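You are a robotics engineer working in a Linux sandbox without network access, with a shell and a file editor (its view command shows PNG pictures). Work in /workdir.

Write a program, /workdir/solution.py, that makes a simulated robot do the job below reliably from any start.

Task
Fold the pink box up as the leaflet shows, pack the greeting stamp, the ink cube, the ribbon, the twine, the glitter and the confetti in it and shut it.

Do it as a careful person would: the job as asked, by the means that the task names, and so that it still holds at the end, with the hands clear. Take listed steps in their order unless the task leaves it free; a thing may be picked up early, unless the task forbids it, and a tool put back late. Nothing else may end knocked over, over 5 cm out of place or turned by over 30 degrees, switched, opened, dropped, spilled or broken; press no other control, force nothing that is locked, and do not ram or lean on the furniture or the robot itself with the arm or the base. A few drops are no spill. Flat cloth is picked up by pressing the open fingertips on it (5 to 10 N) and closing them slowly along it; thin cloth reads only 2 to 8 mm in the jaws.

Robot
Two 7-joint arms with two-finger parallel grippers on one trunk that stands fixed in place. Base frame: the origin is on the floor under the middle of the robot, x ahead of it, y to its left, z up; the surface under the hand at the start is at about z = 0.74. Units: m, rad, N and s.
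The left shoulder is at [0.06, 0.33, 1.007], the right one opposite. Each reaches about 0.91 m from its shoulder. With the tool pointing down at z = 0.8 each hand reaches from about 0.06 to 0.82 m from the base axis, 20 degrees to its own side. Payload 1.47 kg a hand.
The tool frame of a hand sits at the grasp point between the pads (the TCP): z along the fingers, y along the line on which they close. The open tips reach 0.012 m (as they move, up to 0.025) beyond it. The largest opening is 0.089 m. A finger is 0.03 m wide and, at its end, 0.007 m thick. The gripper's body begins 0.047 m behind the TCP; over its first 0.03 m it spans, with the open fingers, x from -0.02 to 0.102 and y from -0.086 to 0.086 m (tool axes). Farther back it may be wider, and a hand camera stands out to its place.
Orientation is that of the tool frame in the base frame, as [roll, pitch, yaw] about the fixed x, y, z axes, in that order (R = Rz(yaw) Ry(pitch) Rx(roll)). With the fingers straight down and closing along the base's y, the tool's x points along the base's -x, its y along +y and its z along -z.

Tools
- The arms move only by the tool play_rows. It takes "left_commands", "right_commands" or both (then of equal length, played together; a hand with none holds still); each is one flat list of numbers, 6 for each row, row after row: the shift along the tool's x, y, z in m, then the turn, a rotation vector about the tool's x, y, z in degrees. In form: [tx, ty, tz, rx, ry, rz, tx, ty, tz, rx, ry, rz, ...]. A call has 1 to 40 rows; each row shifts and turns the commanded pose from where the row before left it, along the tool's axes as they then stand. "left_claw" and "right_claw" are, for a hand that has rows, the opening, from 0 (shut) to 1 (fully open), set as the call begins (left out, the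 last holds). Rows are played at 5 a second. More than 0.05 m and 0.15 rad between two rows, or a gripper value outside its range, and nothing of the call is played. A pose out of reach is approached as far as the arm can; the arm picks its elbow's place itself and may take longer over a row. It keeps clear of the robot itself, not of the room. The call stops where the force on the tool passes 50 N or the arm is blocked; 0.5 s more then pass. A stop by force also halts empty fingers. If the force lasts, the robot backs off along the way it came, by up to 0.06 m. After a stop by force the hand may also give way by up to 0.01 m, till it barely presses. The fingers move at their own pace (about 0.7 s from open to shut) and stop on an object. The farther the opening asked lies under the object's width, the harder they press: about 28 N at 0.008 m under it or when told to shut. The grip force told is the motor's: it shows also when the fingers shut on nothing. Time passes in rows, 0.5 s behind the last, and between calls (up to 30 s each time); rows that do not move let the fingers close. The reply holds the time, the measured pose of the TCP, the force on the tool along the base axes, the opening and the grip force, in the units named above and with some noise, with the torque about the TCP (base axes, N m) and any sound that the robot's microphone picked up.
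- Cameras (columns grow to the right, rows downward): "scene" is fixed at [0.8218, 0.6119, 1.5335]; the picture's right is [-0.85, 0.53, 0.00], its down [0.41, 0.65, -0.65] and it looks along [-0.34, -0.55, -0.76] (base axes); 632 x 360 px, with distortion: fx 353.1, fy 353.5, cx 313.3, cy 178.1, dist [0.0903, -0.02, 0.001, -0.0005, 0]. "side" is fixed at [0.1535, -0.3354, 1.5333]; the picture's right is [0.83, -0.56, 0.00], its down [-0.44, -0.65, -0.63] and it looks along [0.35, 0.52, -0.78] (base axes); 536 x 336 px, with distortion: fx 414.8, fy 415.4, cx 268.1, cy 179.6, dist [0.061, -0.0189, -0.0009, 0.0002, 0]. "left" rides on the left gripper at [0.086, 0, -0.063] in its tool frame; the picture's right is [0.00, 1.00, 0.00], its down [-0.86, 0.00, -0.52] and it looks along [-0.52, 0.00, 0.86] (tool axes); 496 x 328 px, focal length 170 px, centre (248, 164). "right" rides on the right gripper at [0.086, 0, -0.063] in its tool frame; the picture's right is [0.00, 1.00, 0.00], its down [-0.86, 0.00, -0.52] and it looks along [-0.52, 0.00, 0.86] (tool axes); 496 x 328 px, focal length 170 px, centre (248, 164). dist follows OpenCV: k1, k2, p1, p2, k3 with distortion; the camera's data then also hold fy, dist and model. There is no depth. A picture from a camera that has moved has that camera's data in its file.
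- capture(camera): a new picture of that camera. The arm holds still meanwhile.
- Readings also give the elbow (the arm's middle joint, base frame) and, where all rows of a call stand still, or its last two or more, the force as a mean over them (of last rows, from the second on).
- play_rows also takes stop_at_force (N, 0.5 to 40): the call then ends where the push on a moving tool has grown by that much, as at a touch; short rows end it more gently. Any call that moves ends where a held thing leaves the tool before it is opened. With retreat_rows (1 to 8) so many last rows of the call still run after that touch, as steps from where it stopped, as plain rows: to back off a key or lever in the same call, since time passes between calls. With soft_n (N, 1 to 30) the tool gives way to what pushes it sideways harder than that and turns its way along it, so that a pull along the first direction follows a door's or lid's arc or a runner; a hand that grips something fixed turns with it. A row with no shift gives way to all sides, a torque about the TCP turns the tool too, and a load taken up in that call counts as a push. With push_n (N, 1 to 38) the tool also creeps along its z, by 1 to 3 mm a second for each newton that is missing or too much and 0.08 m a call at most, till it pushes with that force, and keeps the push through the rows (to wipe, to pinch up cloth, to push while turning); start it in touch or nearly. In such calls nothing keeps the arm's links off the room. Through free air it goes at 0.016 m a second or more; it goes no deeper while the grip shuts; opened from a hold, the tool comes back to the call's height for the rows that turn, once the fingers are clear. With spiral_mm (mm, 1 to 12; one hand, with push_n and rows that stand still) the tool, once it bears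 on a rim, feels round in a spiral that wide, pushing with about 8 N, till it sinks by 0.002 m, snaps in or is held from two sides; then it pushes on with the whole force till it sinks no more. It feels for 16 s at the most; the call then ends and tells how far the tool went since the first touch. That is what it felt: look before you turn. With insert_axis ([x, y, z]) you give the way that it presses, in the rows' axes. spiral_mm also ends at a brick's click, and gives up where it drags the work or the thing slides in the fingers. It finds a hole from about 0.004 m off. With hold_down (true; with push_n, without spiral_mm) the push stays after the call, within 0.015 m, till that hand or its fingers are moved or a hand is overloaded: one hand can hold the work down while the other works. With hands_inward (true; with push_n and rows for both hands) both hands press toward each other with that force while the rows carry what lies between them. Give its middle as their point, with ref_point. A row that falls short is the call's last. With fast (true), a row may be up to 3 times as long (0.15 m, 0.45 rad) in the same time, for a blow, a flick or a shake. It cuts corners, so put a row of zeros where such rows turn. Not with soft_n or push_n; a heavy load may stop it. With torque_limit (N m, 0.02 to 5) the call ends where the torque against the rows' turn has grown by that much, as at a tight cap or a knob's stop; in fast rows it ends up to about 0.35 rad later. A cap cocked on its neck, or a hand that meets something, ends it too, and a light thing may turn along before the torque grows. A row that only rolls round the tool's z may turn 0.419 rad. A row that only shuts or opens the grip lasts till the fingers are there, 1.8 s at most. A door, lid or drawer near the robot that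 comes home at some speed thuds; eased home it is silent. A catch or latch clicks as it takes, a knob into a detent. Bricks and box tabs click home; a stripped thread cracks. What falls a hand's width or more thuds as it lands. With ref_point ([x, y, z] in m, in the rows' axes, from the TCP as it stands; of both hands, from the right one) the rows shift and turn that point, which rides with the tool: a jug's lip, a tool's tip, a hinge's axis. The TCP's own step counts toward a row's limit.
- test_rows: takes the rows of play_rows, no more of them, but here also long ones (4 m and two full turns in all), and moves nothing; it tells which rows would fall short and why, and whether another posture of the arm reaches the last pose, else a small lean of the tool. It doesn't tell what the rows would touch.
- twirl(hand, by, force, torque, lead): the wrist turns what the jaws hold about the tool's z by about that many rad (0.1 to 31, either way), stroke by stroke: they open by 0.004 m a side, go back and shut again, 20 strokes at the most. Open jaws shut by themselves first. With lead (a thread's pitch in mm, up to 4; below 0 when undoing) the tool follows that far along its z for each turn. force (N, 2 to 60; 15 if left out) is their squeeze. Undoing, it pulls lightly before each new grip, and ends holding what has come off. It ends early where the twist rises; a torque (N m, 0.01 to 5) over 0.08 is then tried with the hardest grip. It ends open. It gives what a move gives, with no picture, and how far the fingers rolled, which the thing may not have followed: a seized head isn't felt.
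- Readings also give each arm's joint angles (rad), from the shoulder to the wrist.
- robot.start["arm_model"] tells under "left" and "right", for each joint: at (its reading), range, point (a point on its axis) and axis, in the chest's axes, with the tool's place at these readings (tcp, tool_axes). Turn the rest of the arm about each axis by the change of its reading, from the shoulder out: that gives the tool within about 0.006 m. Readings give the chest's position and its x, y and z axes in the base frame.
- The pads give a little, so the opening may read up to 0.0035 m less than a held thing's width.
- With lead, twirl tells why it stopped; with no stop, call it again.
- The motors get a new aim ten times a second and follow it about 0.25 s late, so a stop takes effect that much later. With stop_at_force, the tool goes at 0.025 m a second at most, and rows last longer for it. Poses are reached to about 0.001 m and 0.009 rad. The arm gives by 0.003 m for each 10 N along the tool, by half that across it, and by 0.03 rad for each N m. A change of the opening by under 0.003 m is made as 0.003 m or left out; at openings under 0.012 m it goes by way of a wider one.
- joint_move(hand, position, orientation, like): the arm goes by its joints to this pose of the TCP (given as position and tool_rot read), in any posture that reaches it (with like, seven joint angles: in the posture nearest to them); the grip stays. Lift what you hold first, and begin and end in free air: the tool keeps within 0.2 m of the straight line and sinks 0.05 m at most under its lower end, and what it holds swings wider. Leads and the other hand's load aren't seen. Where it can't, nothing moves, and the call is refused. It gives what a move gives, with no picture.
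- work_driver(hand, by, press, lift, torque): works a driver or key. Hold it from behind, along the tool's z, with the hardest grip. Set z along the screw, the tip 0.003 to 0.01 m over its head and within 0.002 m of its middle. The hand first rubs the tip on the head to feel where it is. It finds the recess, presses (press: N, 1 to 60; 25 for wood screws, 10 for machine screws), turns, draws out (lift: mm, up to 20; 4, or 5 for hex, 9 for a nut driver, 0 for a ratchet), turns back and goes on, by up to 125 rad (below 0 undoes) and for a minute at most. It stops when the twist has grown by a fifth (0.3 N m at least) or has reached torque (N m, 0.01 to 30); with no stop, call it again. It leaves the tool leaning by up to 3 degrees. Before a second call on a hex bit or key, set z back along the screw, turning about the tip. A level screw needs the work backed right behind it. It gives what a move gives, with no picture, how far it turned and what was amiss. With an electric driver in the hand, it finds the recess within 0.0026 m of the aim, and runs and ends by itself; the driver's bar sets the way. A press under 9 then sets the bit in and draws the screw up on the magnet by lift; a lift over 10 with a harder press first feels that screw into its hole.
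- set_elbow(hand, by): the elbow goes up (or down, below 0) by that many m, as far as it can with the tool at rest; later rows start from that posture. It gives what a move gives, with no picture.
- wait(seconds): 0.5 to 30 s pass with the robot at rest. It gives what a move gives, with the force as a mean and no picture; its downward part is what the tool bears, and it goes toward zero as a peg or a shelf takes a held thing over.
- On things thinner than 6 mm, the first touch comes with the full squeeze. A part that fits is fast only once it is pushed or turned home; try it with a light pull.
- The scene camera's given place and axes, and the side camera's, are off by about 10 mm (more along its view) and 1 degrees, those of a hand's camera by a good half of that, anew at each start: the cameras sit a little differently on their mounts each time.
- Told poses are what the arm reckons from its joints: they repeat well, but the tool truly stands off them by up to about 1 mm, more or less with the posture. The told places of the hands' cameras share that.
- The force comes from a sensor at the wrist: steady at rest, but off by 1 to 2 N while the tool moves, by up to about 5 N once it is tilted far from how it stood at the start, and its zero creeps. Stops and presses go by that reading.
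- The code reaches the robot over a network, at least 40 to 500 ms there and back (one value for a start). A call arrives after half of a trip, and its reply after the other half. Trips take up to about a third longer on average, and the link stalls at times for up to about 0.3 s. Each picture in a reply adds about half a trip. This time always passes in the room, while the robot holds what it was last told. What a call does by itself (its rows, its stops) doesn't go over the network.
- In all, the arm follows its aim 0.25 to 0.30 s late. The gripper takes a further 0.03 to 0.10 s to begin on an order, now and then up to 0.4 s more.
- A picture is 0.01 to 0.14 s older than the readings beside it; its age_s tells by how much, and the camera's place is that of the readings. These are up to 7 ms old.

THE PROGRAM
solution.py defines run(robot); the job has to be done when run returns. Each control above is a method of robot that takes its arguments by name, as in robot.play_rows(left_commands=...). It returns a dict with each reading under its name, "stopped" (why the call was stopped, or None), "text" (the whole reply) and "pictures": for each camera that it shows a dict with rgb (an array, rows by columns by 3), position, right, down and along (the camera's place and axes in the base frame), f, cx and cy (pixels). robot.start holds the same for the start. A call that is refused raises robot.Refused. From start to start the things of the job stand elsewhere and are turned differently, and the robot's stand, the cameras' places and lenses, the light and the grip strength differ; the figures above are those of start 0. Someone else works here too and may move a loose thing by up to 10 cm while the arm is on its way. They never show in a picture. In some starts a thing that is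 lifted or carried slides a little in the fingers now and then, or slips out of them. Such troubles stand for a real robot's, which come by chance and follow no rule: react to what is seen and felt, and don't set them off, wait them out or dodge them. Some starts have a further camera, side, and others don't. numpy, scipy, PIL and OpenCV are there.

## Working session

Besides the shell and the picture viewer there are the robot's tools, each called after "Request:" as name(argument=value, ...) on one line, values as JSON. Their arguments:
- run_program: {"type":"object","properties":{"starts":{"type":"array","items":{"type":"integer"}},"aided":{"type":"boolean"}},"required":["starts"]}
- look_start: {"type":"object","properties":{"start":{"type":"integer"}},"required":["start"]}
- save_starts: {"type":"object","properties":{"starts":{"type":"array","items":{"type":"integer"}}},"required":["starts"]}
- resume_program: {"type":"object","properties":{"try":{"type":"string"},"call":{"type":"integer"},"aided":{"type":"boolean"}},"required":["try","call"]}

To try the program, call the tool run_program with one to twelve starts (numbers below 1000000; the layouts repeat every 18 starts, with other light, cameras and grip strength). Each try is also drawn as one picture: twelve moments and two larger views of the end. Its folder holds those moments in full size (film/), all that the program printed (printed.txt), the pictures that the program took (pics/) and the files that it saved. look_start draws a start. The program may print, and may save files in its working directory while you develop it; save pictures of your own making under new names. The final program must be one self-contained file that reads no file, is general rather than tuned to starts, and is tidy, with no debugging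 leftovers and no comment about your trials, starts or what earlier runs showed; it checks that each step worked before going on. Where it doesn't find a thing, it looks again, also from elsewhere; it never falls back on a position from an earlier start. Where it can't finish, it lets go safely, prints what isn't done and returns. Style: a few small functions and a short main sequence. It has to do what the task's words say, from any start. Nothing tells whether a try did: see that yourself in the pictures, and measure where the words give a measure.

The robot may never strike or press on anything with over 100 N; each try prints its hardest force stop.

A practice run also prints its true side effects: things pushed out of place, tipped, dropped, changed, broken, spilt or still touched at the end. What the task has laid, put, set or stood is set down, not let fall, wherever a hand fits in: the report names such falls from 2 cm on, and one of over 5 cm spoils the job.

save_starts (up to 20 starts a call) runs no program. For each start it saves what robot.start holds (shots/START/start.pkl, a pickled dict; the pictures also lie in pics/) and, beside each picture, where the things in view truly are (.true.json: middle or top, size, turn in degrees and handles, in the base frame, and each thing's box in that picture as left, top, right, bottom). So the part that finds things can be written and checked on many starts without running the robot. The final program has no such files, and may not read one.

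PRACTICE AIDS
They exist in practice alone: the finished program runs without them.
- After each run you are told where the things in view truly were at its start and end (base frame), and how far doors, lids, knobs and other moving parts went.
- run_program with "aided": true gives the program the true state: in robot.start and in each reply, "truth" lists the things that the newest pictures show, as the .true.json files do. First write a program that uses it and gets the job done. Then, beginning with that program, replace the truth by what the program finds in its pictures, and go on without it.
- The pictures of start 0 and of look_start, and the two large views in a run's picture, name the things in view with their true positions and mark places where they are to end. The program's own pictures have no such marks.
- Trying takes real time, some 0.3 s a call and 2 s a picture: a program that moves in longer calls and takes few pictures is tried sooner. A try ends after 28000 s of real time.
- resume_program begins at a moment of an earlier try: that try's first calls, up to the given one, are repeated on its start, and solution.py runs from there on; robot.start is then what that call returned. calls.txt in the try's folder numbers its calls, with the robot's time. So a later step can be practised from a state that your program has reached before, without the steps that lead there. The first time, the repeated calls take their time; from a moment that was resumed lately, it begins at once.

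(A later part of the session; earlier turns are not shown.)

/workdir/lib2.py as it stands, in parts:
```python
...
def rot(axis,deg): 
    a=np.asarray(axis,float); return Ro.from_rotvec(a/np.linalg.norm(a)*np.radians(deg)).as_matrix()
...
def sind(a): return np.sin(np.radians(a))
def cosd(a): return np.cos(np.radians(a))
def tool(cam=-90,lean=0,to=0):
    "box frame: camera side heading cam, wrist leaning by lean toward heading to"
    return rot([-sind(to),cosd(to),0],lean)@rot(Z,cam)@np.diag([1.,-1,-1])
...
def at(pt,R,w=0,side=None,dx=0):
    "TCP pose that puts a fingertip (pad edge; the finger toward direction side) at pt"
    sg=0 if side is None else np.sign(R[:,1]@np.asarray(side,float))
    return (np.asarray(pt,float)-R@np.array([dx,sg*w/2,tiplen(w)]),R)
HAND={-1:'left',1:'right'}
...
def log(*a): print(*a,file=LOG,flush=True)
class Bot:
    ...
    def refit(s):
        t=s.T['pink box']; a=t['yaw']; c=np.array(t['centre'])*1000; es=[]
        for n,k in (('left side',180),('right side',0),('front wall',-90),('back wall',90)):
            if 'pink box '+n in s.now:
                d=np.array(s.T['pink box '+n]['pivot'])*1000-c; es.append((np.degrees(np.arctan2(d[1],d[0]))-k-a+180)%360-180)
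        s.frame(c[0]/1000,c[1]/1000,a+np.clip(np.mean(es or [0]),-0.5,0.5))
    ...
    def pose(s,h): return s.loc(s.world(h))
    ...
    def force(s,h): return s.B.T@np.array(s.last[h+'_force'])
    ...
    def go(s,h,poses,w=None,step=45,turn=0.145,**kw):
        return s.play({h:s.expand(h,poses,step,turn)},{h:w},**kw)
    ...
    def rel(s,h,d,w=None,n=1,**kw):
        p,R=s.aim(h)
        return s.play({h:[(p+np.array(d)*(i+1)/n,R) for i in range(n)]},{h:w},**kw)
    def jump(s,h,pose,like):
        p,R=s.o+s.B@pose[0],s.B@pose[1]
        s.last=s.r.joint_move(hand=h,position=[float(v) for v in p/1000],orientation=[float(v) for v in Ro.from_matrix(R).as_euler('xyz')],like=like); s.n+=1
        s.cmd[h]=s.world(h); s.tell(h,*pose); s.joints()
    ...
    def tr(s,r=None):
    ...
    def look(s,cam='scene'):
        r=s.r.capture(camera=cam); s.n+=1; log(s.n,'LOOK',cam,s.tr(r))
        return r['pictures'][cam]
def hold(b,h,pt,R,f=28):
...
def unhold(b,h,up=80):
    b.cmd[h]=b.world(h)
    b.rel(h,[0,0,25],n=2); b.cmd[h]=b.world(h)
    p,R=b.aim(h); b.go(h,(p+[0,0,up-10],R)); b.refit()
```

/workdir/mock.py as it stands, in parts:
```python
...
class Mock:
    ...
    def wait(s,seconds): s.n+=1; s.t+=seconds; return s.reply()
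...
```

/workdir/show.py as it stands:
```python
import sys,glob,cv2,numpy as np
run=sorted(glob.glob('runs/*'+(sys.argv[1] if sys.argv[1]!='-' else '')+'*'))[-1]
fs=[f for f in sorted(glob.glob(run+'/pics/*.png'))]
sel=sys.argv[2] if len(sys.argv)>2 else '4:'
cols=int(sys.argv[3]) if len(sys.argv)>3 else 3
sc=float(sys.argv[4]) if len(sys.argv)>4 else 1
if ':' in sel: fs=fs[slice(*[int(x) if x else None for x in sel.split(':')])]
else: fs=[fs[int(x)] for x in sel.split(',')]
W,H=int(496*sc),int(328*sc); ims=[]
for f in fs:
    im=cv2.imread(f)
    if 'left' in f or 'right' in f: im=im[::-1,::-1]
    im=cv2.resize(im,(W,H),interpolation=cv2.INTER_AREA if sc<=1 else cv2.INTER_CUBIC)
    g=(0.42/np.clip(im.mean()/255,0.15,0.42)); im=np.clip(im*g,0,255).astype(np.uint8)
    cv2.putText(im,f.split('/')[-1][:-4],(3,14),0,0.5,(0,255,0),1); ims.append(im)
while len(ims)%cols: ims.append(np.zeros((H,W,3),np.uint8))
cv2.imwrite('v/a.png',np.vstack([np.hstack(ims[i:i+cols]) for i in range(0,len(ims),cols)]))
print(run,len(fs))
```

```bash
cd /workdir; cat $(ls -d runs/* | tail -1)/log.txt
```

```text
1 L -160,-1,232  F-0,-0,0 w89 [0 0 1|-88 ]  
   q [[-0.5, -0.3, 0.4, 2.2, 0.1, 1.1, -0.1], [-1.3, -0.6, 1.0, 2.1, 0.5, 1.4, 2.6]]
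2 R 199,-0,232  F-0,-0,-0 w89 [0 0 1|-88 ]  
   q [[-0.5, -0.3, 0.4, 2.2, 0.1, 1.1, -0.1], [-0.4, 0.4, 1.2, 1.8, -0.4, 1.2, 0.9]]
3 L -130,0,123  F0,0,0 w60 [0 0 1|-88 ]  
4 R 45,1,15  F1,0,0 w0 [0 0 1|-88 ]  
5 R 45,1,5 e-0,1,11 F0,-0,0 w0 [0 1 1|-88 ] STOP 
6 R 46,0,4 e-4,4,11 F-2,2,13 w0 [0 0 1|-88 ]  
7 R 46,0,4 e-4,4,11 F5,-2,29 w0 [0 0 1|-88 ]  
8 L -125,-0,11  F0,-0,0 w60 [0 0 1|-88 ]  
9 L -126,0,3 e0,0,7 F-0,0,0 w60 [0 0 1|-88 ] STOP 
10 L -114,1,5 e-1,1,2 F-2,-0,4 w60 [0 0 1|-88 ]  
z0 1.091732277463663 F 2.313642545770374 r 36.39037796810022
11 L -90,-0,37  F-0,0,-0 w60 [0 0 1|-88 ]  
12 L -42,0,33  F-0,-0,0 w60 [0 0 1|-88 ]  
[0 0 1|-88 ]
14 L -106,0,81  F0,0,0 w60 [0 0 1|-88 ]  
   q [[-0.4, -0.0, 0.5, 2.5, 0.1, 0.7, -0.0], [-0.0, 0.9, 0.8, 1.9, -0.6, 0.3, 1.0]]
15 R 50,-5,8 e4,-5,-21 F0,0,-0 w0 [3 -2 2|-88 ]  
16 R 51,-5,79  F0,0,-0 w0 [3 -2 2|-88 ]  
17 R 129,0,124 e-1,0,2 F-0,-0,-0 w60 [0 0 2|-88 ]  
18 L -46,1,14  F0,1,0 w0 [0 0 2|-88 ]  
19 L -46,2,5 e-1,2,11 F0,0,2 w0 [0 0 1|-88 ] STOP 
20 L -46,1,3 e1,5,11 F3,1,24 w0 [0 0 1|-88 ]  
21 L -46,1,3 e1,5,11 F3,-1,29 w0 [0 0 1|-88 ]  
22 R 125,0,12  F-0,0,0 w60 [0 0 1|-88 ]  
23 R 127,1,3 e0,1,7 F0,-0,1 w60 [0 0 1|-88 ] STOP 
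24 R 117,1,3 e4,1,-1 F8,-1,3 w62 [0 0 1|-88 ]  
z0 1.2917322774635913 F 7.669809897916517 r 39.541064645833245
25 R 96,1,41 e4,1,1 F8,-1,6 w62 [-1 0 1|-88 ] rs=56  
26 R 43,1,33  F3,-1,1 w60 [-1 0 1|-88 ] rs=134  
[-1 0 1|-88 ] rs=135
28 R 105,-1,82  F-0,0,0 w60 [-1 0 1|-88 ] rs=78  
29 R 184,-108,7  F-0,0,0 w89 [-1 0 1|-88 ] rs=78  
30 R 129,-102,7  F1,-1,0 w89 [-1 0 1|-88 ] rfe=46 rs=90  
31 R 107,-79,7  F0,-1,0 w89 [-1 0 1|-88 ] rfe=91 rs=86  
32 R 106,-52,6  F-0,-1,0 w89 [-1 0 1|-88 ] rfe=124 rs=80  
33 R 118,-32,7  F-1,-0,-0 w89 [-1 0 1|-88 ] rfe=149 rs=73  
34 R 94,-101,80  F-0,0,0 w89 [-1 0 1|-88 ] rfe=76 rs=73  
35 R 184,108,6  F-0,0,0 w89 [-1 0 1|-88 ] rs=73  
36 R 128,102,7  F0,1,1 w89 [-1 0 1|-88 ] rbe=48 rs=90  
37 R 108,78,7  F-0,1,1 w89 [-1 0 1|-88 ] rbe=94 rs=90  
38 R 106,52,7  F-0,1,0 w89 [-1 0 1|-88 ] rbe=125 rfe=76 rs=80  
39 R 117,32,7  F-1,0,0 w89 [-1 0 1|-88 ] rbe=148 rfe=76 rs=72  
40 R 94,101,80  F-0,0,-0 w89 [-1 0 1|-88 ] rbe=75 rs=72  
   q [[-0.4, 0.3, 0.4, 2.5, 0.8, 0.5, -0.7], [0.2, 1.0, 0.7, 1.2, -0.6, 1.2, 1.0]]
41 LOOK right [-1 0 1|-88 ] rbe=75 rs=72
42 LOOK scene [-1 0 1|-88 ] rbe=75 rs=72
43 L -47,-5,15 e0,-6,-13 F0,0,0 w0 [-1 -2 1|-88 ] rbe=75 rs=72  
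44 L -47,-4,85  F0,0,0 w0 [-1 -2 1|-88 ] rbe=75 rs=72  
```

```bash
cd /workdir; python3 show.py - 4: 2 1.3
```

```text
runs/011_start22 2
```

View /workdir/v/a.png

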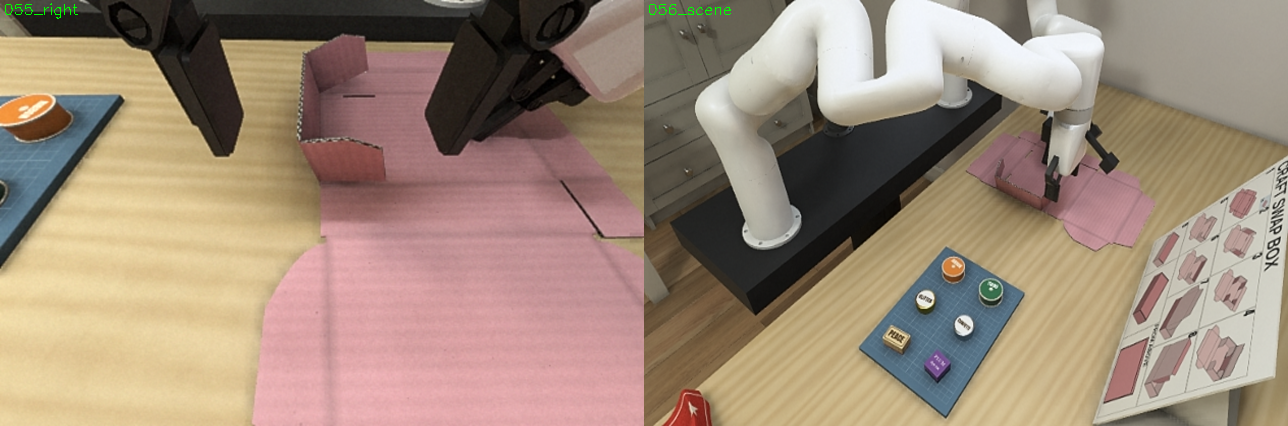

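```bash
cd /workdir; cat > f1.py <<'E'
def bite(b,h,edge,n,R,W,force):
    "set the pad against the card's edge at point edge (outward normal n); returns pad point as commanded"
    edge=np.array([edge[0],edge[1],0.]); P=lambda d,z: at(edge+n*d+Z*z,R,W,n)
    b.go(h,[P(7,70),P(7,8)],w=W); b.go(h,P(7,-6),stop_at_force=2)
    z0=b.pose(h)[0][2]-P(7,0)[0][2]-1.0
    d=-force/1.7
    b.go(h,[P(7,z0),P(d,z0)],step=4)
    F=n@b.force(h)
    if not b.mock: d-=np.clip((force+1-F)/1.7,-2,3)
    log('z0 %.1f F %.1f d %.1f'%(z0,F,d))
    return d,z0
def side(b,s,wait):
    h,o=HAND[s],HAND[-s]; out=90-90*s
    R=tool(90,3.5,out); W=72
    P=lambda x,z: at([s*x,0,z],R,W,s*X)
    b.go(h,[P(160,120)],w=W)
    hold(b,o,(-s*50,0),tool(90,28,180-out))
    d,z0=bite(b,h,(s*149,0),s*X,R,W,11); r=47.5+d
    arc=lambda a,r: P(101.5+r*cosd(a),z0+r*sind(a)+3*min(a/8,1))
    b.go(h,[arc(a,r) for a in (0,2,4,6,9,12,16,20,25,30,36,42,50,60)])
    b.go(h,[P(112,34),P(101.5,32),P(90,33),P(80,33),P(72,31)],step=12)
    if wait: b.last=b.r.wait(seconds=wait); b.n+=1; log(b.tr())
    b.go(h,[P(100,40),P(125,44),P(135,80)],step=15)
def ear(b,s,e,far):
    h=HAND[s]; R=tool(90); W=88.8
    P=lambda x,y,z=7: at([s*x,e*y,z],R,W,-s*X)
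    b.go(h,[P(140,108,80),P(140,108)],w=W)
    b.go(h,[P(115,108),P(100,108),P(85,102),P(72,92),P(64,78),P(62,65),P(62,52)]+([P(66,40),P(74,32),P(84,28)] if far else [P(64,45)]),step=12)
    b.go(h,[P(55,45),P(50,95),P(50,100,80)],step=25)
def front_lift(b):
    h='left'; W=75
    R=tool(90,3.5,180)
    d,z0=bite(b,h,(-98,-146),-X,R,W,6)
    def arc(a): return at([-98-d,-66.6-80*cosd(a),z0+80*sind(a)+2*min(a/4,1)],rot(X,-a*0.6)@tool(90,3.5+a*0.25,180),W,-X)
    b.go(h,[arc(a) for a in (0,1.5,3,5,8,12,16,20)])
    b.go(h,[arc(a) for a in (25,30,35,40)])
    b.rel(h,[-15,0,0],n=2)
    b.rel(h,[0,0,50],n=2)
def front_roll(b):
    h='left'; R=tool(180); W=56; x=-35
    P=lambda y,z,W=W: at([x,y,z],R,W,Y)
    b.go(h,[P(-180,90),P(-178,8)],w=W)
    b.go(h,[P(-160,12),P(-140,35)],step=12)
    b.go(h,[P(-115,60),P(-95,72),P(-76,78)],step=12)
    b.look('right')
    b.go(h,[P(-60,80),P(-46,78)],step=10)
    b.go(h,[P(-34,70),P(-27,60)],step=10)
    b.look('right')
    b.go(h,[P(-24,50)],step=10)
    b.go(h,[P(-25,40)],step=10)
    b.go(h,[P(-28,31)],step=10)
    b.look('right')
    for y,z in [(-35,24),(-43,18),(-51,14),(-57,13)]:
        w=y+68.5
        b.go(h,[P(y,z,w)]*2,w=w)
    b.look('right')
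    b.go(h,[P(-44,20,45)],w=45)
    b.rel(h,[0,0,80],n=2)
def run(robot):
    b=Bot(robot); b.refit()
    b.jump('left',at([-160,0,220],tool(90)),[-0.5,-0.3,0.4,2.2,0.1,1.1,0])
    b.jump('right',at([200,0,220],tool(90)),[-0.3,0.7,1.0,1.8,-0.6,1.2,1.0])
    side(b,-1,12)
    unhold(b,'right')
    side(b,1,0)
    ear(b,1,-1,0); ear(b,1,1,1)
    unhold(b,'left')
    b.go('left',at([-150,0,110],tool(90)))
    hold(b,'right',(50,-10),tool(90,28,0))
    ear(b,-1,1,1); ear(b,-1,-1,0)
    front_lift(b)
    front_roll(b)
    unhold(b,'right'); b.look('left'); b.look('scene')
E
cat lib2.py f1.py > solution.py; python3 mock.py 22
```

```text
   joint_move left [-0.5 -0.3  0.4  2.2  0.1  1.1 -0.1] err 0
   joint_move right [-0.4  0.4  1.3  1.8 -0.4  1.3  0.9] err 0
   !! call 12: hands 14 ik 0 bodyz 74 
   !! call 26: hands 10 ik 0 bodyz 74 
sim time 136.30000000000058 calls 75
```

```bash
cd /workdir && ls && cat lib2.py && cat f1.py
```

```text
e1.py
f1.py
lib0.py
lib1.py
lib2.py
log.txt
mock.py
pics
runs
shots
show.py
solution.py
start0
tab.py
tab2.py
v
vis.py
import numpy as np, cv2
from scipy.spatial.transform import Rotation as Ro
np.set_printoptions(precision=1,suppress=True,linewidth=200)
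def rot(axis,deg): 
    a=np.asarray(axis,float); return Ro.from_rotvec(a/np.linalg.norm(a)*np.radians(deg)).as_matrix()
X,Y,Z=np.eye(3)
def sind(a): return np.sin(np.radians(a))
def cosd(a): return np.cos(np.radians(a))
def tool(cam=-90,lean=0,to=0):
    "box frame: camera side heading cam, wrist leaning by lean toward heading to"
    return rot([-sind(to),cosd(to),0],lean)@rot(Z,cam)@np.diag([1.,-1,-1])
def tiplen(w): return 12+np.sqrt(55**2-(35.465-(88.8-w)/2)**2)-42.04
def at(pt,R,w=0,side=None,dx=0):
    "TCP pose that puts a fingertip (pad edge; the finger toward direction side) at pt"
    sg=0 if side is None else np.sign(R[:,1]@np.asarray(side,float))
    return (np.asarray(pt,float)-R@np.array([dx,sg*w/2,tiplen(w)]),R)
HAND={-1:'left',1:'right'}
SHOULDER={'left':np.array([60,330,1007.]),'right':np.array([60,-330,1007.])}
LOG=open('log.txt','w')
def log(*a): print(*a,file=LOG,flush=True)
class Bot:
    def __init__(s,robot,n=0):
        s.r=robot; s.last=robot.start; s.n=n; s.mock=getattr(robot.__class__,'mock',False)
        if 'left_position' not in s.last: s.last=robot.wait(seconds=0.5); s.n+=1
        s.o=np.zeros(3); s.B=np.eye(3); s.T={}; s.ang={}
        s.cmd={h:s.world(h) for h in ('left','right')}; s.tr()
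    def frame(s,x,y,yaw,z=0.74): s.o=np.array([x,y,z])*1000; s.B=rot(Z,yaw)
    def refit(s):
        t=s.T['pink box']; a=t['yaw']; c=np.array(t['centre'])*1000; es=[]
        for n,k in (('left side',180),('right side',0),('front wall',-90),('back wall',90)):
            if 'pink box '+n in s.now:
                d=np.array(s.T['pink box '+n]['pivot'])*1000-c; es.append((np.degrees(np.arctan2(d[1],d[0]))-k-a+180)%360-180)
        s.frame(c[0]/1000,c[1]/1000,a+np.clip(np.mean(es or [0]),-0.5,0.5))
    def world(s,h): return np.array(s.last[h+'_position'])*1000,Ro.from_euler('xyz',s.last[h+'_tool_rot']).as_matrix()
    def loc(s,pr): return s.B.T@(pr[0]-s.o),s.B.T@pr[1]
    def pose(s,h): return s.loc(s.world(h))
    def aim(s,h): return s.loc(s.cmd[h])
    def width(s,h): return s.last[h+'_grip_width']*1000
    def force(s,h): return s.B.T@np.array(s.last[h+'_force'])
    def expand(s,h,poses,step,turn):
        p,R=s.aim(h); out=[]
        if isinstance(poses,tuple): poses=[poses]
        for q,Q in poses:
            q=p if q is None else np.asarray(q,float); Q=R if Q is None else Q; w=Ro.from_matrix(R.T@Q).as_rotvec()
            n=max(1,int(np.ceil(max(np.linalg.norm(q-p)/step,np.linalg.norm(w)/turn)-1e-6)))
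            out+=[(p+(q-p)*i/n,R@Ro.from_rotvec(w*i/n).as_matrix()) for i in range(1,n+1)]
            p,R=q,Q
        return out
    def play(s,paths,claws={},**kw):
        n=max(len(v) for v in paths.values())
        paths={h:v+[v[-1]]*(n-len(v)) for h,v in paths.items()}
        for i in range(0,n,40):
            a={}
            for h,v in paths.items():
                p,R=s.aim(h); rows=[]
                for q,Q in v[i:i+40]:
                    rows+=list(R.T@(q-p)/1000)+list(np.degrees(Ro.from_matrix(R.T@Q).as_rotvec())); p,R=q,Q
                a[h+'_commands']=[float(x) for x in rows]
                if claws.get(h) is not None: a[h+'_claw']=float(np.clip(claws[h]/88.8,0,1))
                s.cmd[h]=(s.o+s.B@p,s.B@R)
            s.last=s.r.play_rows(**a,**kw); s.n+=1
            if s.last['stopped'] or 'soft_n' in kw:
                for h in paths: s.cmd[h]=s.world(h)
            if s.last['stopped']: break
        for h in paths: s.tell(h,*paths[h][-1])
        return s.last
    def go(s,h,poses,w=None,step=45,turn=0.145,**kw):
        return s.play({h:s.expand(h,poses,step,turn)},{h:w},**kw)
    def both(s,poses,w={},step=45,turn=0.145,**kw):
        return s.play({h:s.expand(h,v,step,turn) for h,v in poses.items()},w,**kw)
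    def rel(s,h,d,w=None,n=1,**kw):
        p,R=s.aim(h)
        return s.play({h:[(p+np.array(d)*(i+1)/n,R) for i in range(n)]},{h:w},**kw)
    def jump(s,h,pose,like):
        p,R=s.o+s.B@pose[0],s.B@pose[1]
        s.last=s.r.joint_move(hand=h,position=[float(v) for v in p/1000],orientation=[float(v) for v in Ro.from_matrix(R).as_euler('xyz')],like=like); s.n+=1
        s.cmd[h]=s.world(h); s.tell(h,*pose); s.joints()
    def joints(s): log('   q',[np.round(s.last[h+'_joint angles'],1).tolist() for h in s.cmd])
    def tr(s,r=None):
        r=r or s.last; o=[]; s.now=set()
        for t in sorted(r.get('truth',[]),key=lambda t:t['name']):
            s.T[t['name']]=t; s.now.add(t['name'])
            if 'now' in t:
                k=''.join(w[0] for w in t['name'].split()[2:]); s.ang[k]=t['now']
                if abs(t['now'])>1: o.append('%s=%.0f'%(k,t['now']))
            if t['name']=='pink box': o.append('[%.0f %.0f %.0f|%.0f %s]'%(*(s.B.T@(np.array(t['centre'])*1000-s.o)),t['yaw'],t['tilt'] or ''))
        return ' '.join(o)
    def tell(s,h,q,Q):
        p,R=s.pose(h)
        extra=[l[:70] for l in s.last['text'].split('\n') if l and not l.startswith(('left','right','chest','time_s')) and 'changed by as much' not in l]
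        a=np.degrees(np.linalg.norm(Ro.from_matrix(R.T@Q).as_rotvec())); f=lambda v:','.join('%.0f'%x for x in v)
        log(f"{s.n}",h[0].upper(),f(p+R[:,2]*tiplen(s.width(h))),('e'+f(p-q) if np.linalg.norm(p-q)>2 else '')+(' a%.0f'%a if a>2 else ''),'F'+f(s.force(h)),'w%.0f'%s.width(h),s.tr(),'STOP' if s.last['stopped'] else '',' | '.join(extra))
    def look(s,cam='scene'):
        r=s.r.capture(camera=cam); s.n+=1; log(s.n,'LOOK',cam,s.tr(r))
        return r['pictures'][cam]
def hold(b,h,pt,R,f=28):
    "press shut fingers on the card at pt"
    p=np.array([pt[0],pt[1],0.])
    b.go(h,[at(p+[0,0,75],R),at(p+[0,0,14],R)],w=0)
    b.go(h,at(p+[0,0,-6],R),stop_at_force=3)
    d=b.B.T@(SHOULDER[h]-b.world(h)[0]); d[2]=0; r=np.linalg.norm(d)
    b.rel(h,d/r*(2+6*r/650)*f/28+[0,0,-f*0.45],n=3)
    b.rel(h,[0,0,0],n=3,push_n=f,hold_down=True,insert_axis=[float(v) for v in R.T@-Z])
    b.refit()
def unhold(b,h,up=80):
    b.cmd[h]=b.world(h)
    b.rel(h,[0,0,25],n=2); b.cmd[h]=b.world(h)
    p,R=b.aim(h); b.go(h,(p+[0,0,up-10],R)); b.refit()
def bite(b,h,edge,n,R,W,force):
    "set the pad against the card's edge at point edge (outward normal n); returns pad point as commanded"
    edge=np.array([edge[0],edge[1],0.]); P=lambda d,z: at(edge+n*d+Z*z,R,W,n)
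    b.go(h,[P(7,70),P(7,8)],w=W); b.go(h,P(7,-6),stop_at_force=2)
    z0=b.pose(h)[0][2]-P(7,0)[0][2]-1.0
    d=-force/1.7
    b.go(h,[P(7,z0),P(d,z0)],step=4)
    F=n@b.force(h)
    if not b.mock: d-=np.clip((force+1-F)/1.7,-2,3)
    log('z0 %.1f F %.1f d %.1f'%(z0,F,d))
    return d,z0
def side(b,s,wait):
    h,o=HAND[s],HAND[-s]; out=90-90*s
    R=tool(90,3.5,out); W=72
    P=lambda x,z: at([s*x,0,z],R,W,s*X)
    b.go(h,[P(160,120)],w=W)
    hold(b,o,(-s*50,0),tool(90,28,180-out))
    d,z0=bite(b,h,(s*149,0),s*X,R,W,11); r=47.5+d
    arc=lambda a,r: P(101.5+r*cosd(a),z0+r*sind(a)+3*min(a/8,1))
    b.go(h,[arc(a,r) for a in (0,2,4,6,9,12,16,20,25,30,36,42,50,60)])
    b.go(h,[P(112,34),P(101.5,32),P(90,33),P(80,33),P(72,31)],step=12)
    if wait: b.last=b.r.wait(seconds=wait); b.n+=1; log(b.tr())
    b.go(h,[P(100,40),P(125,44),P(135,80)],step=15)
def ear(b,s,e,far):
    h=HAND[s]; R=tool(90); W=88.8
    P=lambda x,y,z=7: at([s*x,e*y,z],R,W,-s*X)
    b.go(h,[P(140,108,80),P(140,108)],w=W)
    b.go(h,[P(115,108),P(100,108),P(85,102),P(72,92),P(64,78),P(62,65),P(62,52)]+([P(66,40),P(74,32),P(84,28)] if far else [P(64,45)]),step=12)
    b.go(h,[P(55,45),P(50,95),P(50,100,80)],step=25)
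def front_lift(b):
    h='left'; W=75
    R=tool(90,3.5,180)
    d,z0=bite(b,h,(-98,-146),-X,R,W,6)
    def arc(a): return at([-98-d,-66.6-80*cosd(a),z0+80*sind(a)+2*min(a/4,1)],rot(X,-a*0.6)@tool(90,3.5+a*0.25,180),W,-X)
    b.go(h,[arc(a) for a in (0,1.5,3,5,8,12,16,20)])
    b.go(h,[arc(a) for a in (25,30,35,40)])
    b.rel(h,[-15,0,0],n=2)
    b.rel(h,[0,0,50],n=2)
def front_roll(b):
    h='left'; R=tool(180); W=56; x=-35
    P=lambda y,z,W=W: at([x,y,z],R,W,Y)
    b.go(h,[P(-180,90),P(-178,8)],w=W)
    b.go(h,[P(-160,12),P(-140,35)],step=12)
    b.go(h,[P(-115,60),P(-95,72),P(-76,78)],step=12)
    b.look('right')
    b.go(h,[P(-60,80),P(-46,78)],step=10)
    b.go(h,[P(-34,70),P(-27,60)],step=10)
    b.look('right')
    b.go(h,[P(-24,50)],step=10)
    b.go(h,[P(-25,40)],step=10)
    b.go(h,[P(-28,31)],step=10)
    b.look('right')
    for y,z in [(-35,24),(-43,18),(-51,14),(-57,13)]:
        w=y+68.5
        b.go(h,[P(y,z,w)]*2,w=w)
    b.look('right')
    b.go(h,[P(-44,20,45)],w=45)
    b.rel(h,[0,0,80],n=2)
def run(robot):
    b=Bot(robot); b.refit()
    b.jump('left',at([-160,0,220],tool(90)),[-0.5,-0.3,0.4,2.2,0.1,1.1,0])
    b.jump('right',at([200,0,220],tool(90)),[-0.3,0.7,1.0,1.8,-0.6,1.2,1.0])
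    side(b,-1,12)
    unhold(b,'right')
    side(b,1,0)
    ear(b,1,-1,0); ear(b,1,1,1)
    unhold(b,'left')
    b.go('left',at([-150,0,110],tool(90)))
    hold(b,'right',(50,-10),tool(90,28,0))
    ear(b,-1,1,1); ear(b,-1,-1,0)
    front_lift(b)
    front_roll(b)
    unhold(b,'right'); b.look('left'); b.look('scene')
```

```bash
cd /workdir && cat vis.py show.py mock.py tab.py; ls runs | tail -5
```

```text
import numpy as np, cv2, pickle, json
def cam_of(png):
    d=json.load(open(png[:-4]+'.json')); d={k:(np.array(v) if isinstance(v,list) else v) for k,v in d.items()}
    d['rgb']=cv2.imread(png)[:,:,::-1].copy(); return d
def project(c,P):
    P=np.asarray(P,float); d=P-c['position']
    z=d@c['along']; x=d@c['right']/z; y=d@c['down']/z
    if c.get('dist') is not None:
        k1,k2,p1,p2,k3=c['dist']; r2=x*x+y*y; k=1+k1*r2+k2*r2**2+k3*r2**3
        x,y=x*k+2*p1*x*y+p2*(r2+2*x*x), y*k+p1*(r2+2*y*y)+2*p2*x*y
    return np.stack([c['f']*x+c['cx'],c.get('fy',c['f'])*y+c['cy']],-1)
def ray(c,uv):
    uv=np.asarray(uv,float); x=(uv[...,0]-c['cx'])/c['f']; y=(uv[...,1]-c['cy'])/c.get('fy',c['f'])
    if c.get('dist') is not None:
        q=cv2.undistortPoints(np.stack([x,y],-1).reshape(-1,1,2),np.eye(3),c['dist']).reshape(uv.shape); x,y=q[...,0],q[...,1]
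    return x[...,None]*c['right']+y[...,None]*c['down']+c['along']
def onplane(c,uv,z):
    r=ray(c,uv); return c['position']+r*((z-c['position'][2])/r[...,2])[...,None]
def tri(cs,uvs):
    A=np.zeros((3,3)); b=np.zeros(3)
    for c,uv in zip(cs,uvs):
        r=ray(c,uv); r=r/np.linalg.norm(r); M=np.eye(3)-np.outer(r,r); A+=M; b+=M@c['position']
    return np.linalg.solve(A,b)
def warp(c,o,ex,ey,w,h,res):
    "picture of the plane o+u*ex+v*ey, u in +-w/2, v in +-h/2 (v up)"
    u=(np.arange(int(w/res))+.5)*res-w/2; v=h/2-(np.arange(int(h/res))+.5)*res
    P=np.asarray(o)+u[None,:,None]*np.asarray(ex)+v[:,None,None]*np.asarray(ey)
    m=project(c,P).astype(np.float32)
    return cv2.remap(c['rgb'],m[...,0],m[...,1],cv2.INTER_CUBIC)
def save(n,rgb): cv2.imwrite(n,np.ascontiguousarray(rgb[:,:,::-1]))
import sys,glob,cv2,numpy as np
run=sorted(glob.glob('runs/*'+(sys.argv[1] if sys.argv[1]!='-' else '')+'*'))[-1]
fs=[f for f in sorted(glob.glob(run+'/pics/*.png'))]
sel=sys.argv[2] if len(sys.argv)>2 else '4:'
cols=int(sys.argv[3]) if len(sys.argv)>3 else 3
sc=float(sys.argv[4]) if len(sys.argv)>4 else 1
if ':' in sel: fs=fs[slice(*[int(x) if x else None for x in sel.split(':')])]
else: fs=[fs[int(x)] for x in sel.split(',')]
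W,H=int(496*sc),int(328*sc); ims=[]
for f in fs:
    im=cv2.imread(f)
    if 'left' in f or 'right' in f: im=im[::-1,::-1]
    im=cv2.resize(im,(W,H),interpolation=cv2.INTER_AREA if sc<=1 else cv2.INTER_CUBIC)
    g=(0.42/np.clip(im.mean()/255,0.15,0.42)); im=np.clip(im*g,0,255).astype(np.uint8)
    cv2.putText(im,f.split('/')[-1][:-4],(3,14),0,0.5,(0,255,0),1); ims.append(im)
while len(ims)%cols: ims.append(np.zeros((H,W,3),np.uint8))
cv2.imwrite('v/a.png',np.vstack([np.hstack(ims[i:i+cols]) for i in range(0,len(ims),cols)]))
print(run,len(fs))
"""Dry run: ideal motion, hand-hand clearance, rough IK."""
import numpy as np, pickle, json, glob, sys, runpy
from scipy.spatial.transform import Rotation as Ro
def tiplen(w): return 12+np.sqrt(55**2-(35.465-(88.8-w)/2)**2)-42.04
def hand_boxes(w):
    L=tiplen(w); B=[]
    for s in (1,-1):
        B.append(((0,s*(w/2+3.5),L-12),(15,3.5,12))); B.append(((0,s*(w/2+6),L-34),(15,6,10)))
        B.append(((0,s*(w/2+14),L-49),(17,14,7))); B.append(((0,s*(w/2+22),L-68),(19,20,12)))
    B+= [((0,0,-85),(22,max(52,w/2+28),18)),((0,0,-120),(38,50,35)),((0,0,-215),(48,48,65)),((88,0,-66),(17,22,18)),((55,0,-95),(25,6,18))]
    return np.array([b[0] for b in B],float),np.array([b[1] for b in B],float)
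G=np.array([[a,b,c] for a in(-1,0,1) for b in (-1,0,1) for c in (-1,0,1)])
def hand_pts(p,R,w):
    c,h=hand_boxes(w); return p+(c[:,None]+G*h[:,None]).reshape(-1,3)@R.T
def hand_dist(P,p,R,w):
    c,h=hand_boxes(w); q=np.abs(((P-p)@R)[:,None]-c)-h
    return (np.linalg.norm(np.maximum(q,0),axis=2)+np.minimum(q.max(2),0)).min()
class Arm:
    def __init__(s,m,chest):
        s.q0=np.array(m['at']); s.q=s.q0.copy(); s.pt=np.array(m['point'])+chest; s.ax=np.array(m['axis']); s.ax/=np.linalg.norm(s.ax,axis=1)[:,None]
        s.tcp=np.array(m['tcp'])+chest; s.R=np.array(m['tool_axes']).T; s.rng=np.array(m['range'])
    def fk(s,q):
        R=np.eye(3); t=np.zeros(3); P=[];A=[]
        for i in range(7):
            p=R@s.pt[i]+t; a=R@s.ax[i]; P.append(p); A.append(a)
            Q=Ro.from_rotvec(a*(q[i]-s.q0[i])).as_matrix(); R=Q@R; t=Q@(t-p)+p
        return R@s.tcp+t,R@s.R,np.array(P),np.array(A)
    def jac(s,q):
        p,R,P,A=s.fk(q); return np.vstack([np.cross(A,p-P).T,A.T])
    def ik(s,p,R,n=12):
        for it in range(n):
            x,Q,P,A=s.fk(s.q); e=np.r_[p-x,0.2*Ro.from_matrix(R@Q.T).as_rotvec()]
            if np.linalg.norm(e)<3e-4 and it>0: break
            J=np.vstack([np.cross(A,x-P).T,0.2*A.T]); Ji=J.T@np.linalg.inv(J@J.T+(1e-4+e@e)*np.eye(6))
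            mid=s.rng.mean(1); u=(s.q-mid)/(s.rng[:,1]-mid)
            up=np.zeros(7)
            s.q=np.clip(s.q+Ji@e+(np.eye(7)-Ji@J)@(-0.3*u**9),s.rng[:,0],s.rng[:,1])
        return np.linalg.norm(e)*1000
class Mock:
    class Refused(Exception): pass
    mock=True
    def __init__(s,n):
        s.start=pickle.load(open(f'shots/{n}/start.pkl','rb'))
        s.truth=list({t['name']:t for f in glob.glob(f'shots/{n}/pics/*.true.json') for t in json.load(open(f))['things']}.values())
        s.start['truth']=s.truth; s.t=0; s.n=0
        s.P={h:(np.array(s.start[h+'_position']),Ro.from_euler('xyz',s.start[h+'_tool_rot']).as_matrix()) for h in('left','right')}
        s.w={'left':88.8,'right':88.8}; s.arm={h:Arm(s.start['arm_model'][h],np.array(s.start['chest position'])) for h in s.P}
    def reply(s,stopped=None):
        r={'time_s':s.t,'stopped':stopped,'text':'','truth':s.truth,'pictures':s.start['pictures']}
        for h,(p,R) in s.P.items():
            r.update({h+'_position':list(p),h+'_tool_rot':list(Ro.from_matrix(R).as_euler('xyz')),h+'_force':[0,0,0],h+'_torque':[0,0,0],h+'_grip_width':s.w[h]/1000,h+'_finger_force':0,h+'_joint angles':list(s.arm[h].q)})
        return r
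    def play_rows(s,**k):
        s.n+=1
        rows={h:np.reshape(k[h+'_commands'],(-1,6)) for h in s.P if h+'_commands' in k}; n=len(next(iter(rows.values()))); assert n<=40
        for h in rows:
            if h+'_claw' in k: s.w[h]=88.8*k[h+'_claw']
            assert np.linalg.norm(rows[h][:,:3],axis=1).max()<=0.05 and np.radians(np.linalg.norm(rows[h][:,3:],axis=1).max())<=0.15
        md=1e9; me=0; stop=None; mz=1e9
        for i in range(n):
            for h in rows:
                p,R=s.P[h]; p=p+R@rows[h][i,:3]; R=R@Ro.from_rotvec(np.radians(rows[h][i,3:])).as_matrix()
                pts=hand_pts(p*1000,R,s.w[h]); z=pts[:,2].min()-740
                if 'stop_at_force' in k and z<0: p=p-[0,0,z/1000]; stop='force'; z=0
                mz=min(mz,pts[((pts-p*1000)@R)[:,2]<-25][:,2].min()-740)
                s.P[h]=(p,R); me=max(me,s.arm[h].ik(p,R))
            (p,R),(q,Q)=s.P['left'],s.P['right']
            md=min(md,hand_dist(hand_pts(p*1000,R,s.w['left']),q*1000,Q,s.w['right']),hand_dist(hand_pts(q*1000,Q,s.w['right']),p*1000,R,s.w['left']))
            s.t+=0.2
            if stop: break
        s.t+=0.75
        if md<15 or me>2 or mz<8: print(f'   !! call {s.n}: hands {md:.0f} ik {me:.0f} bodyz {mz:.0f}',[(h,s.arm[h].q.round(1).tolist()) for h in rows] if me>2 else '')
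        return s.reply(stop)
    def joint_move(s,hand,position,orientation,like):
        s.n+=1; s.t+=4; R=Ro.from_euler('xyz',orientation).as_matrix(); s.P[hand]=(np.array(position),R); s.arm[hand].q=np.array(like,float)
        e=s.arm[hand].ik(np.array(position),R,60); print('   joint_move',hand,s.arm[hand].q.round(1),'err %.0f'%e); return s.reply()
    def capture(s,camera): s.n+=1; return s.reply()
    def wait(s,seconds): s.n+=1; s.t+=seconds; return s.reply()
    def test_rows(s,**k): return {'text':'every row is in reach'}
if __name__=='__main__':
    m=Mock(int(sys.argv[1])); runpy.run_path(sys.argv[2] if len(sys.argv)>2 else 'solution.py')['run'](m); print('sim time',m.t,'calls',m.n)
import json,pickle,glob
import numpy as np
from collections import defaultdict
from scipy.spatial.transform import Rotation as Ro
names=set()
np.set_printoptions(precision=3,suppress=True,linewidth=200)
D=defaultdict(list)
for i in range(18):
    T={}
    for f in glob.glob(f'shots/{i}/pics/*.true.json'):
        for t in json.load(open(f))['things']: T[t['name']]=t
    names|=set(T)
    s=pickle.load(open(f'shots/{i}/start.pkl','rb'))
    b=T['pink box']
    pb=T.get('project board',{})
    print(i,b['centre'],b['yaw'],'board',pb.get('centre'),pb.get('yaw'),[n[9:] for n in T if n.startswith('pink')])
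    a=np.radians(b['yaw']); c=np.array(b['centre']); R=np.array([[np.cos(a),np.sin(a),0],[-np.sin(a),np.cos(a),0],[0,0,1]])
    for n,t in T.items():
        if n.startswith('pink') and 'pivot' in t:
            D[n].append(np.r_[R@(np.array(t['centre'])-c),R@(np.array(t['pivot'])-c),R@np.array(t['axis']), R@(np.array(t['handles'][0])-c) if 'handles' in t else [0,0,0]])
            D[n+'so']=t['shut_open']
    print('    ',[(n,t['centre'][:2]) for n,t in T.items() if not n.startswith('pink')])
print(names)
np.set_printoptions(precision=1,suppress=True,linewidth=200)
for n,v in D.items():
    if not n.endswith('so'): print(n,len(v),np.median(v,0)*1000,np.std(v,0).max()*1000,D[n+'so'])
006_start11
007_start11
008_start11
009_start11
011_start22
```

Request:
run_program(starts=[22], aided=true)

```text
start 22: the program ran to its end; ended at 153 s after 75 calls; force stops 0; side effects: none; picture: runs/012_start22/film.png
truly, at the start (base frame, m): pink box middle [0.463, 0.192, 0.741], turned -88.0 degrees; greeting stamp middle [0.481, -0.356, 0.757], turned 9.0 degrees; pink box inside top [0.465, 0.192, 0.743], turned -88.0 degrees; ink cube middle [0.571, -0.346, 0.757], turned -5.0 degrees; ribbon middle [0.472, -0.178, 0.757], turned -6.0 degrees; twine middle [0.564, -0.173, 0.757], turned 12.0 degrees; glitter middle [0.474, -0.268, 0.757], turned 10.0 degrees; confetti middle [0.566, -0.263, 0.757], turned -4.0 degrees; pink box right side middle [0.468, 0.067, 0.741], turned to 0.0 degrees (shut 90.0, open 0.0); pink box right back ear middle [0.557, 0.07, 0.741], turned to 0.0 degrees (shut 90.0, open 0.0); pink box back wall middle [0.554, 0.195, 0.741], turned to -0.0 degrees (shut 90.0, open 0.0); pink box right front ear middle [0.375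, 0.064, 0.741], turned to -0.0 degrees (shut 90.0, open 0.0); pink box front wall middle [0.373, 0.189, 0.741], turned to -0.0 degrees (shut 90.0, open 0.0); pink box right lid wing middle [0.645, 0.084, 0.741], turned to 0.0 degrees (shut 90.0, open 0.0); pink box wall top middle [0.346, 0.188, 0.741], turned to -0.0 degrees (shut 90.0, open 0.0); pink box lid middle [0.639, 0.198, 0.741], turned to -0.0 degrees (shut 90.0, open 0.0)
truly, at the end (base frame, m): pink box middle [0.456, 0.166, 0.741], turned -87.0 degrees; greeting stamp middle [0.481, -0.356, 0.757], turned 9.0 degrees; pink box inside top [0.458, 0.166, 0.743], turned -87.0 degrees; ink cube middle [0.571, -0.346, 0.757], turned -5.0 degrees; ribbon middle [0.472, -0.178, 0.757], turned -6.0 degrees; twine middle [0.564, -0.173, 0.757], turned 12.0 degrees; glitter middle [0.474, -0.268, 0.757], turned 10.0 degrees; confetti middle [0.566, -0.263, 0.757], turned -4.0 degrees; pink box right front ear middle [0.386, 0.068, 0.776], turned to 65.0 degrees (shut 90.0, open 0.0); pink box right side middle [0.463, 0.051, 0.761], turned to 53.9 degrees (shut 90.0, open 0.0); pink box left front ear middle [0.374, 0.243, 0.77], turned to 61.5 degrees (shut 90.0, open 0.0); pink box right back ear middle [0.531, 0.076, 0.776], turned to 76.5 degrees (shut 90.0, open 0.0); pink box front wall middle [0.366, 0.16, 0.742], turned to 0.0 degrees (shut 90.0, open 0.0); pink box left side middle [0.45, 0.273, 0.765], turned to 76.7 degrees (shut 90.0, open 0.0); pink box wall top middle [0.339, 0.159, 0.742], turned to 0.9 degrees (shut 90.0, open 0.0); pink box inner wall middle [0.313, 0.157, 0.742], turned to -0.0 degrees (shut 90.0, open 0.0)
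truly, parts that move: pink box right side turns from 90 (shut) to 0 (open) degrees: 0 at the start, 0 to 134.9 on the way, 53.9 at the end; pink box right back ear turns from 90 (shut) to 0 (open) degrees: 0 at the start, -1.3 to 149.1 on the way, 76.5 at the end; pink box back wall turns from 90 (shut) to 0 (open) degrees: -0 at the start, -0 to 0.2 on the way, 0 at the end; pink box right front ear turns from 90 (shut) to 0 (open) degrees: -0 at the start, -1.3 to 128.7 on the way, 65 at the end; pink box front wall turns from 90 (shut) to 0 (open) degrees: -0 at the start, -0 to 0.1 on the way, 0 at the end; pink box right lid wing turns from 90 (shut) to 0 (open) degrees: 0 at the start, 0 to 0 on the way, 0 at the end; pink box wall top turns from 90 (shut) to 0 (open) degrees: -0 at the start, -0 to 0.9 on the way, 0.9 at the end; pink box lid turns from 90 (shut) to 0 (open) degrees: -0 at the start, -0 to -0 on the way, -0 at the end
```

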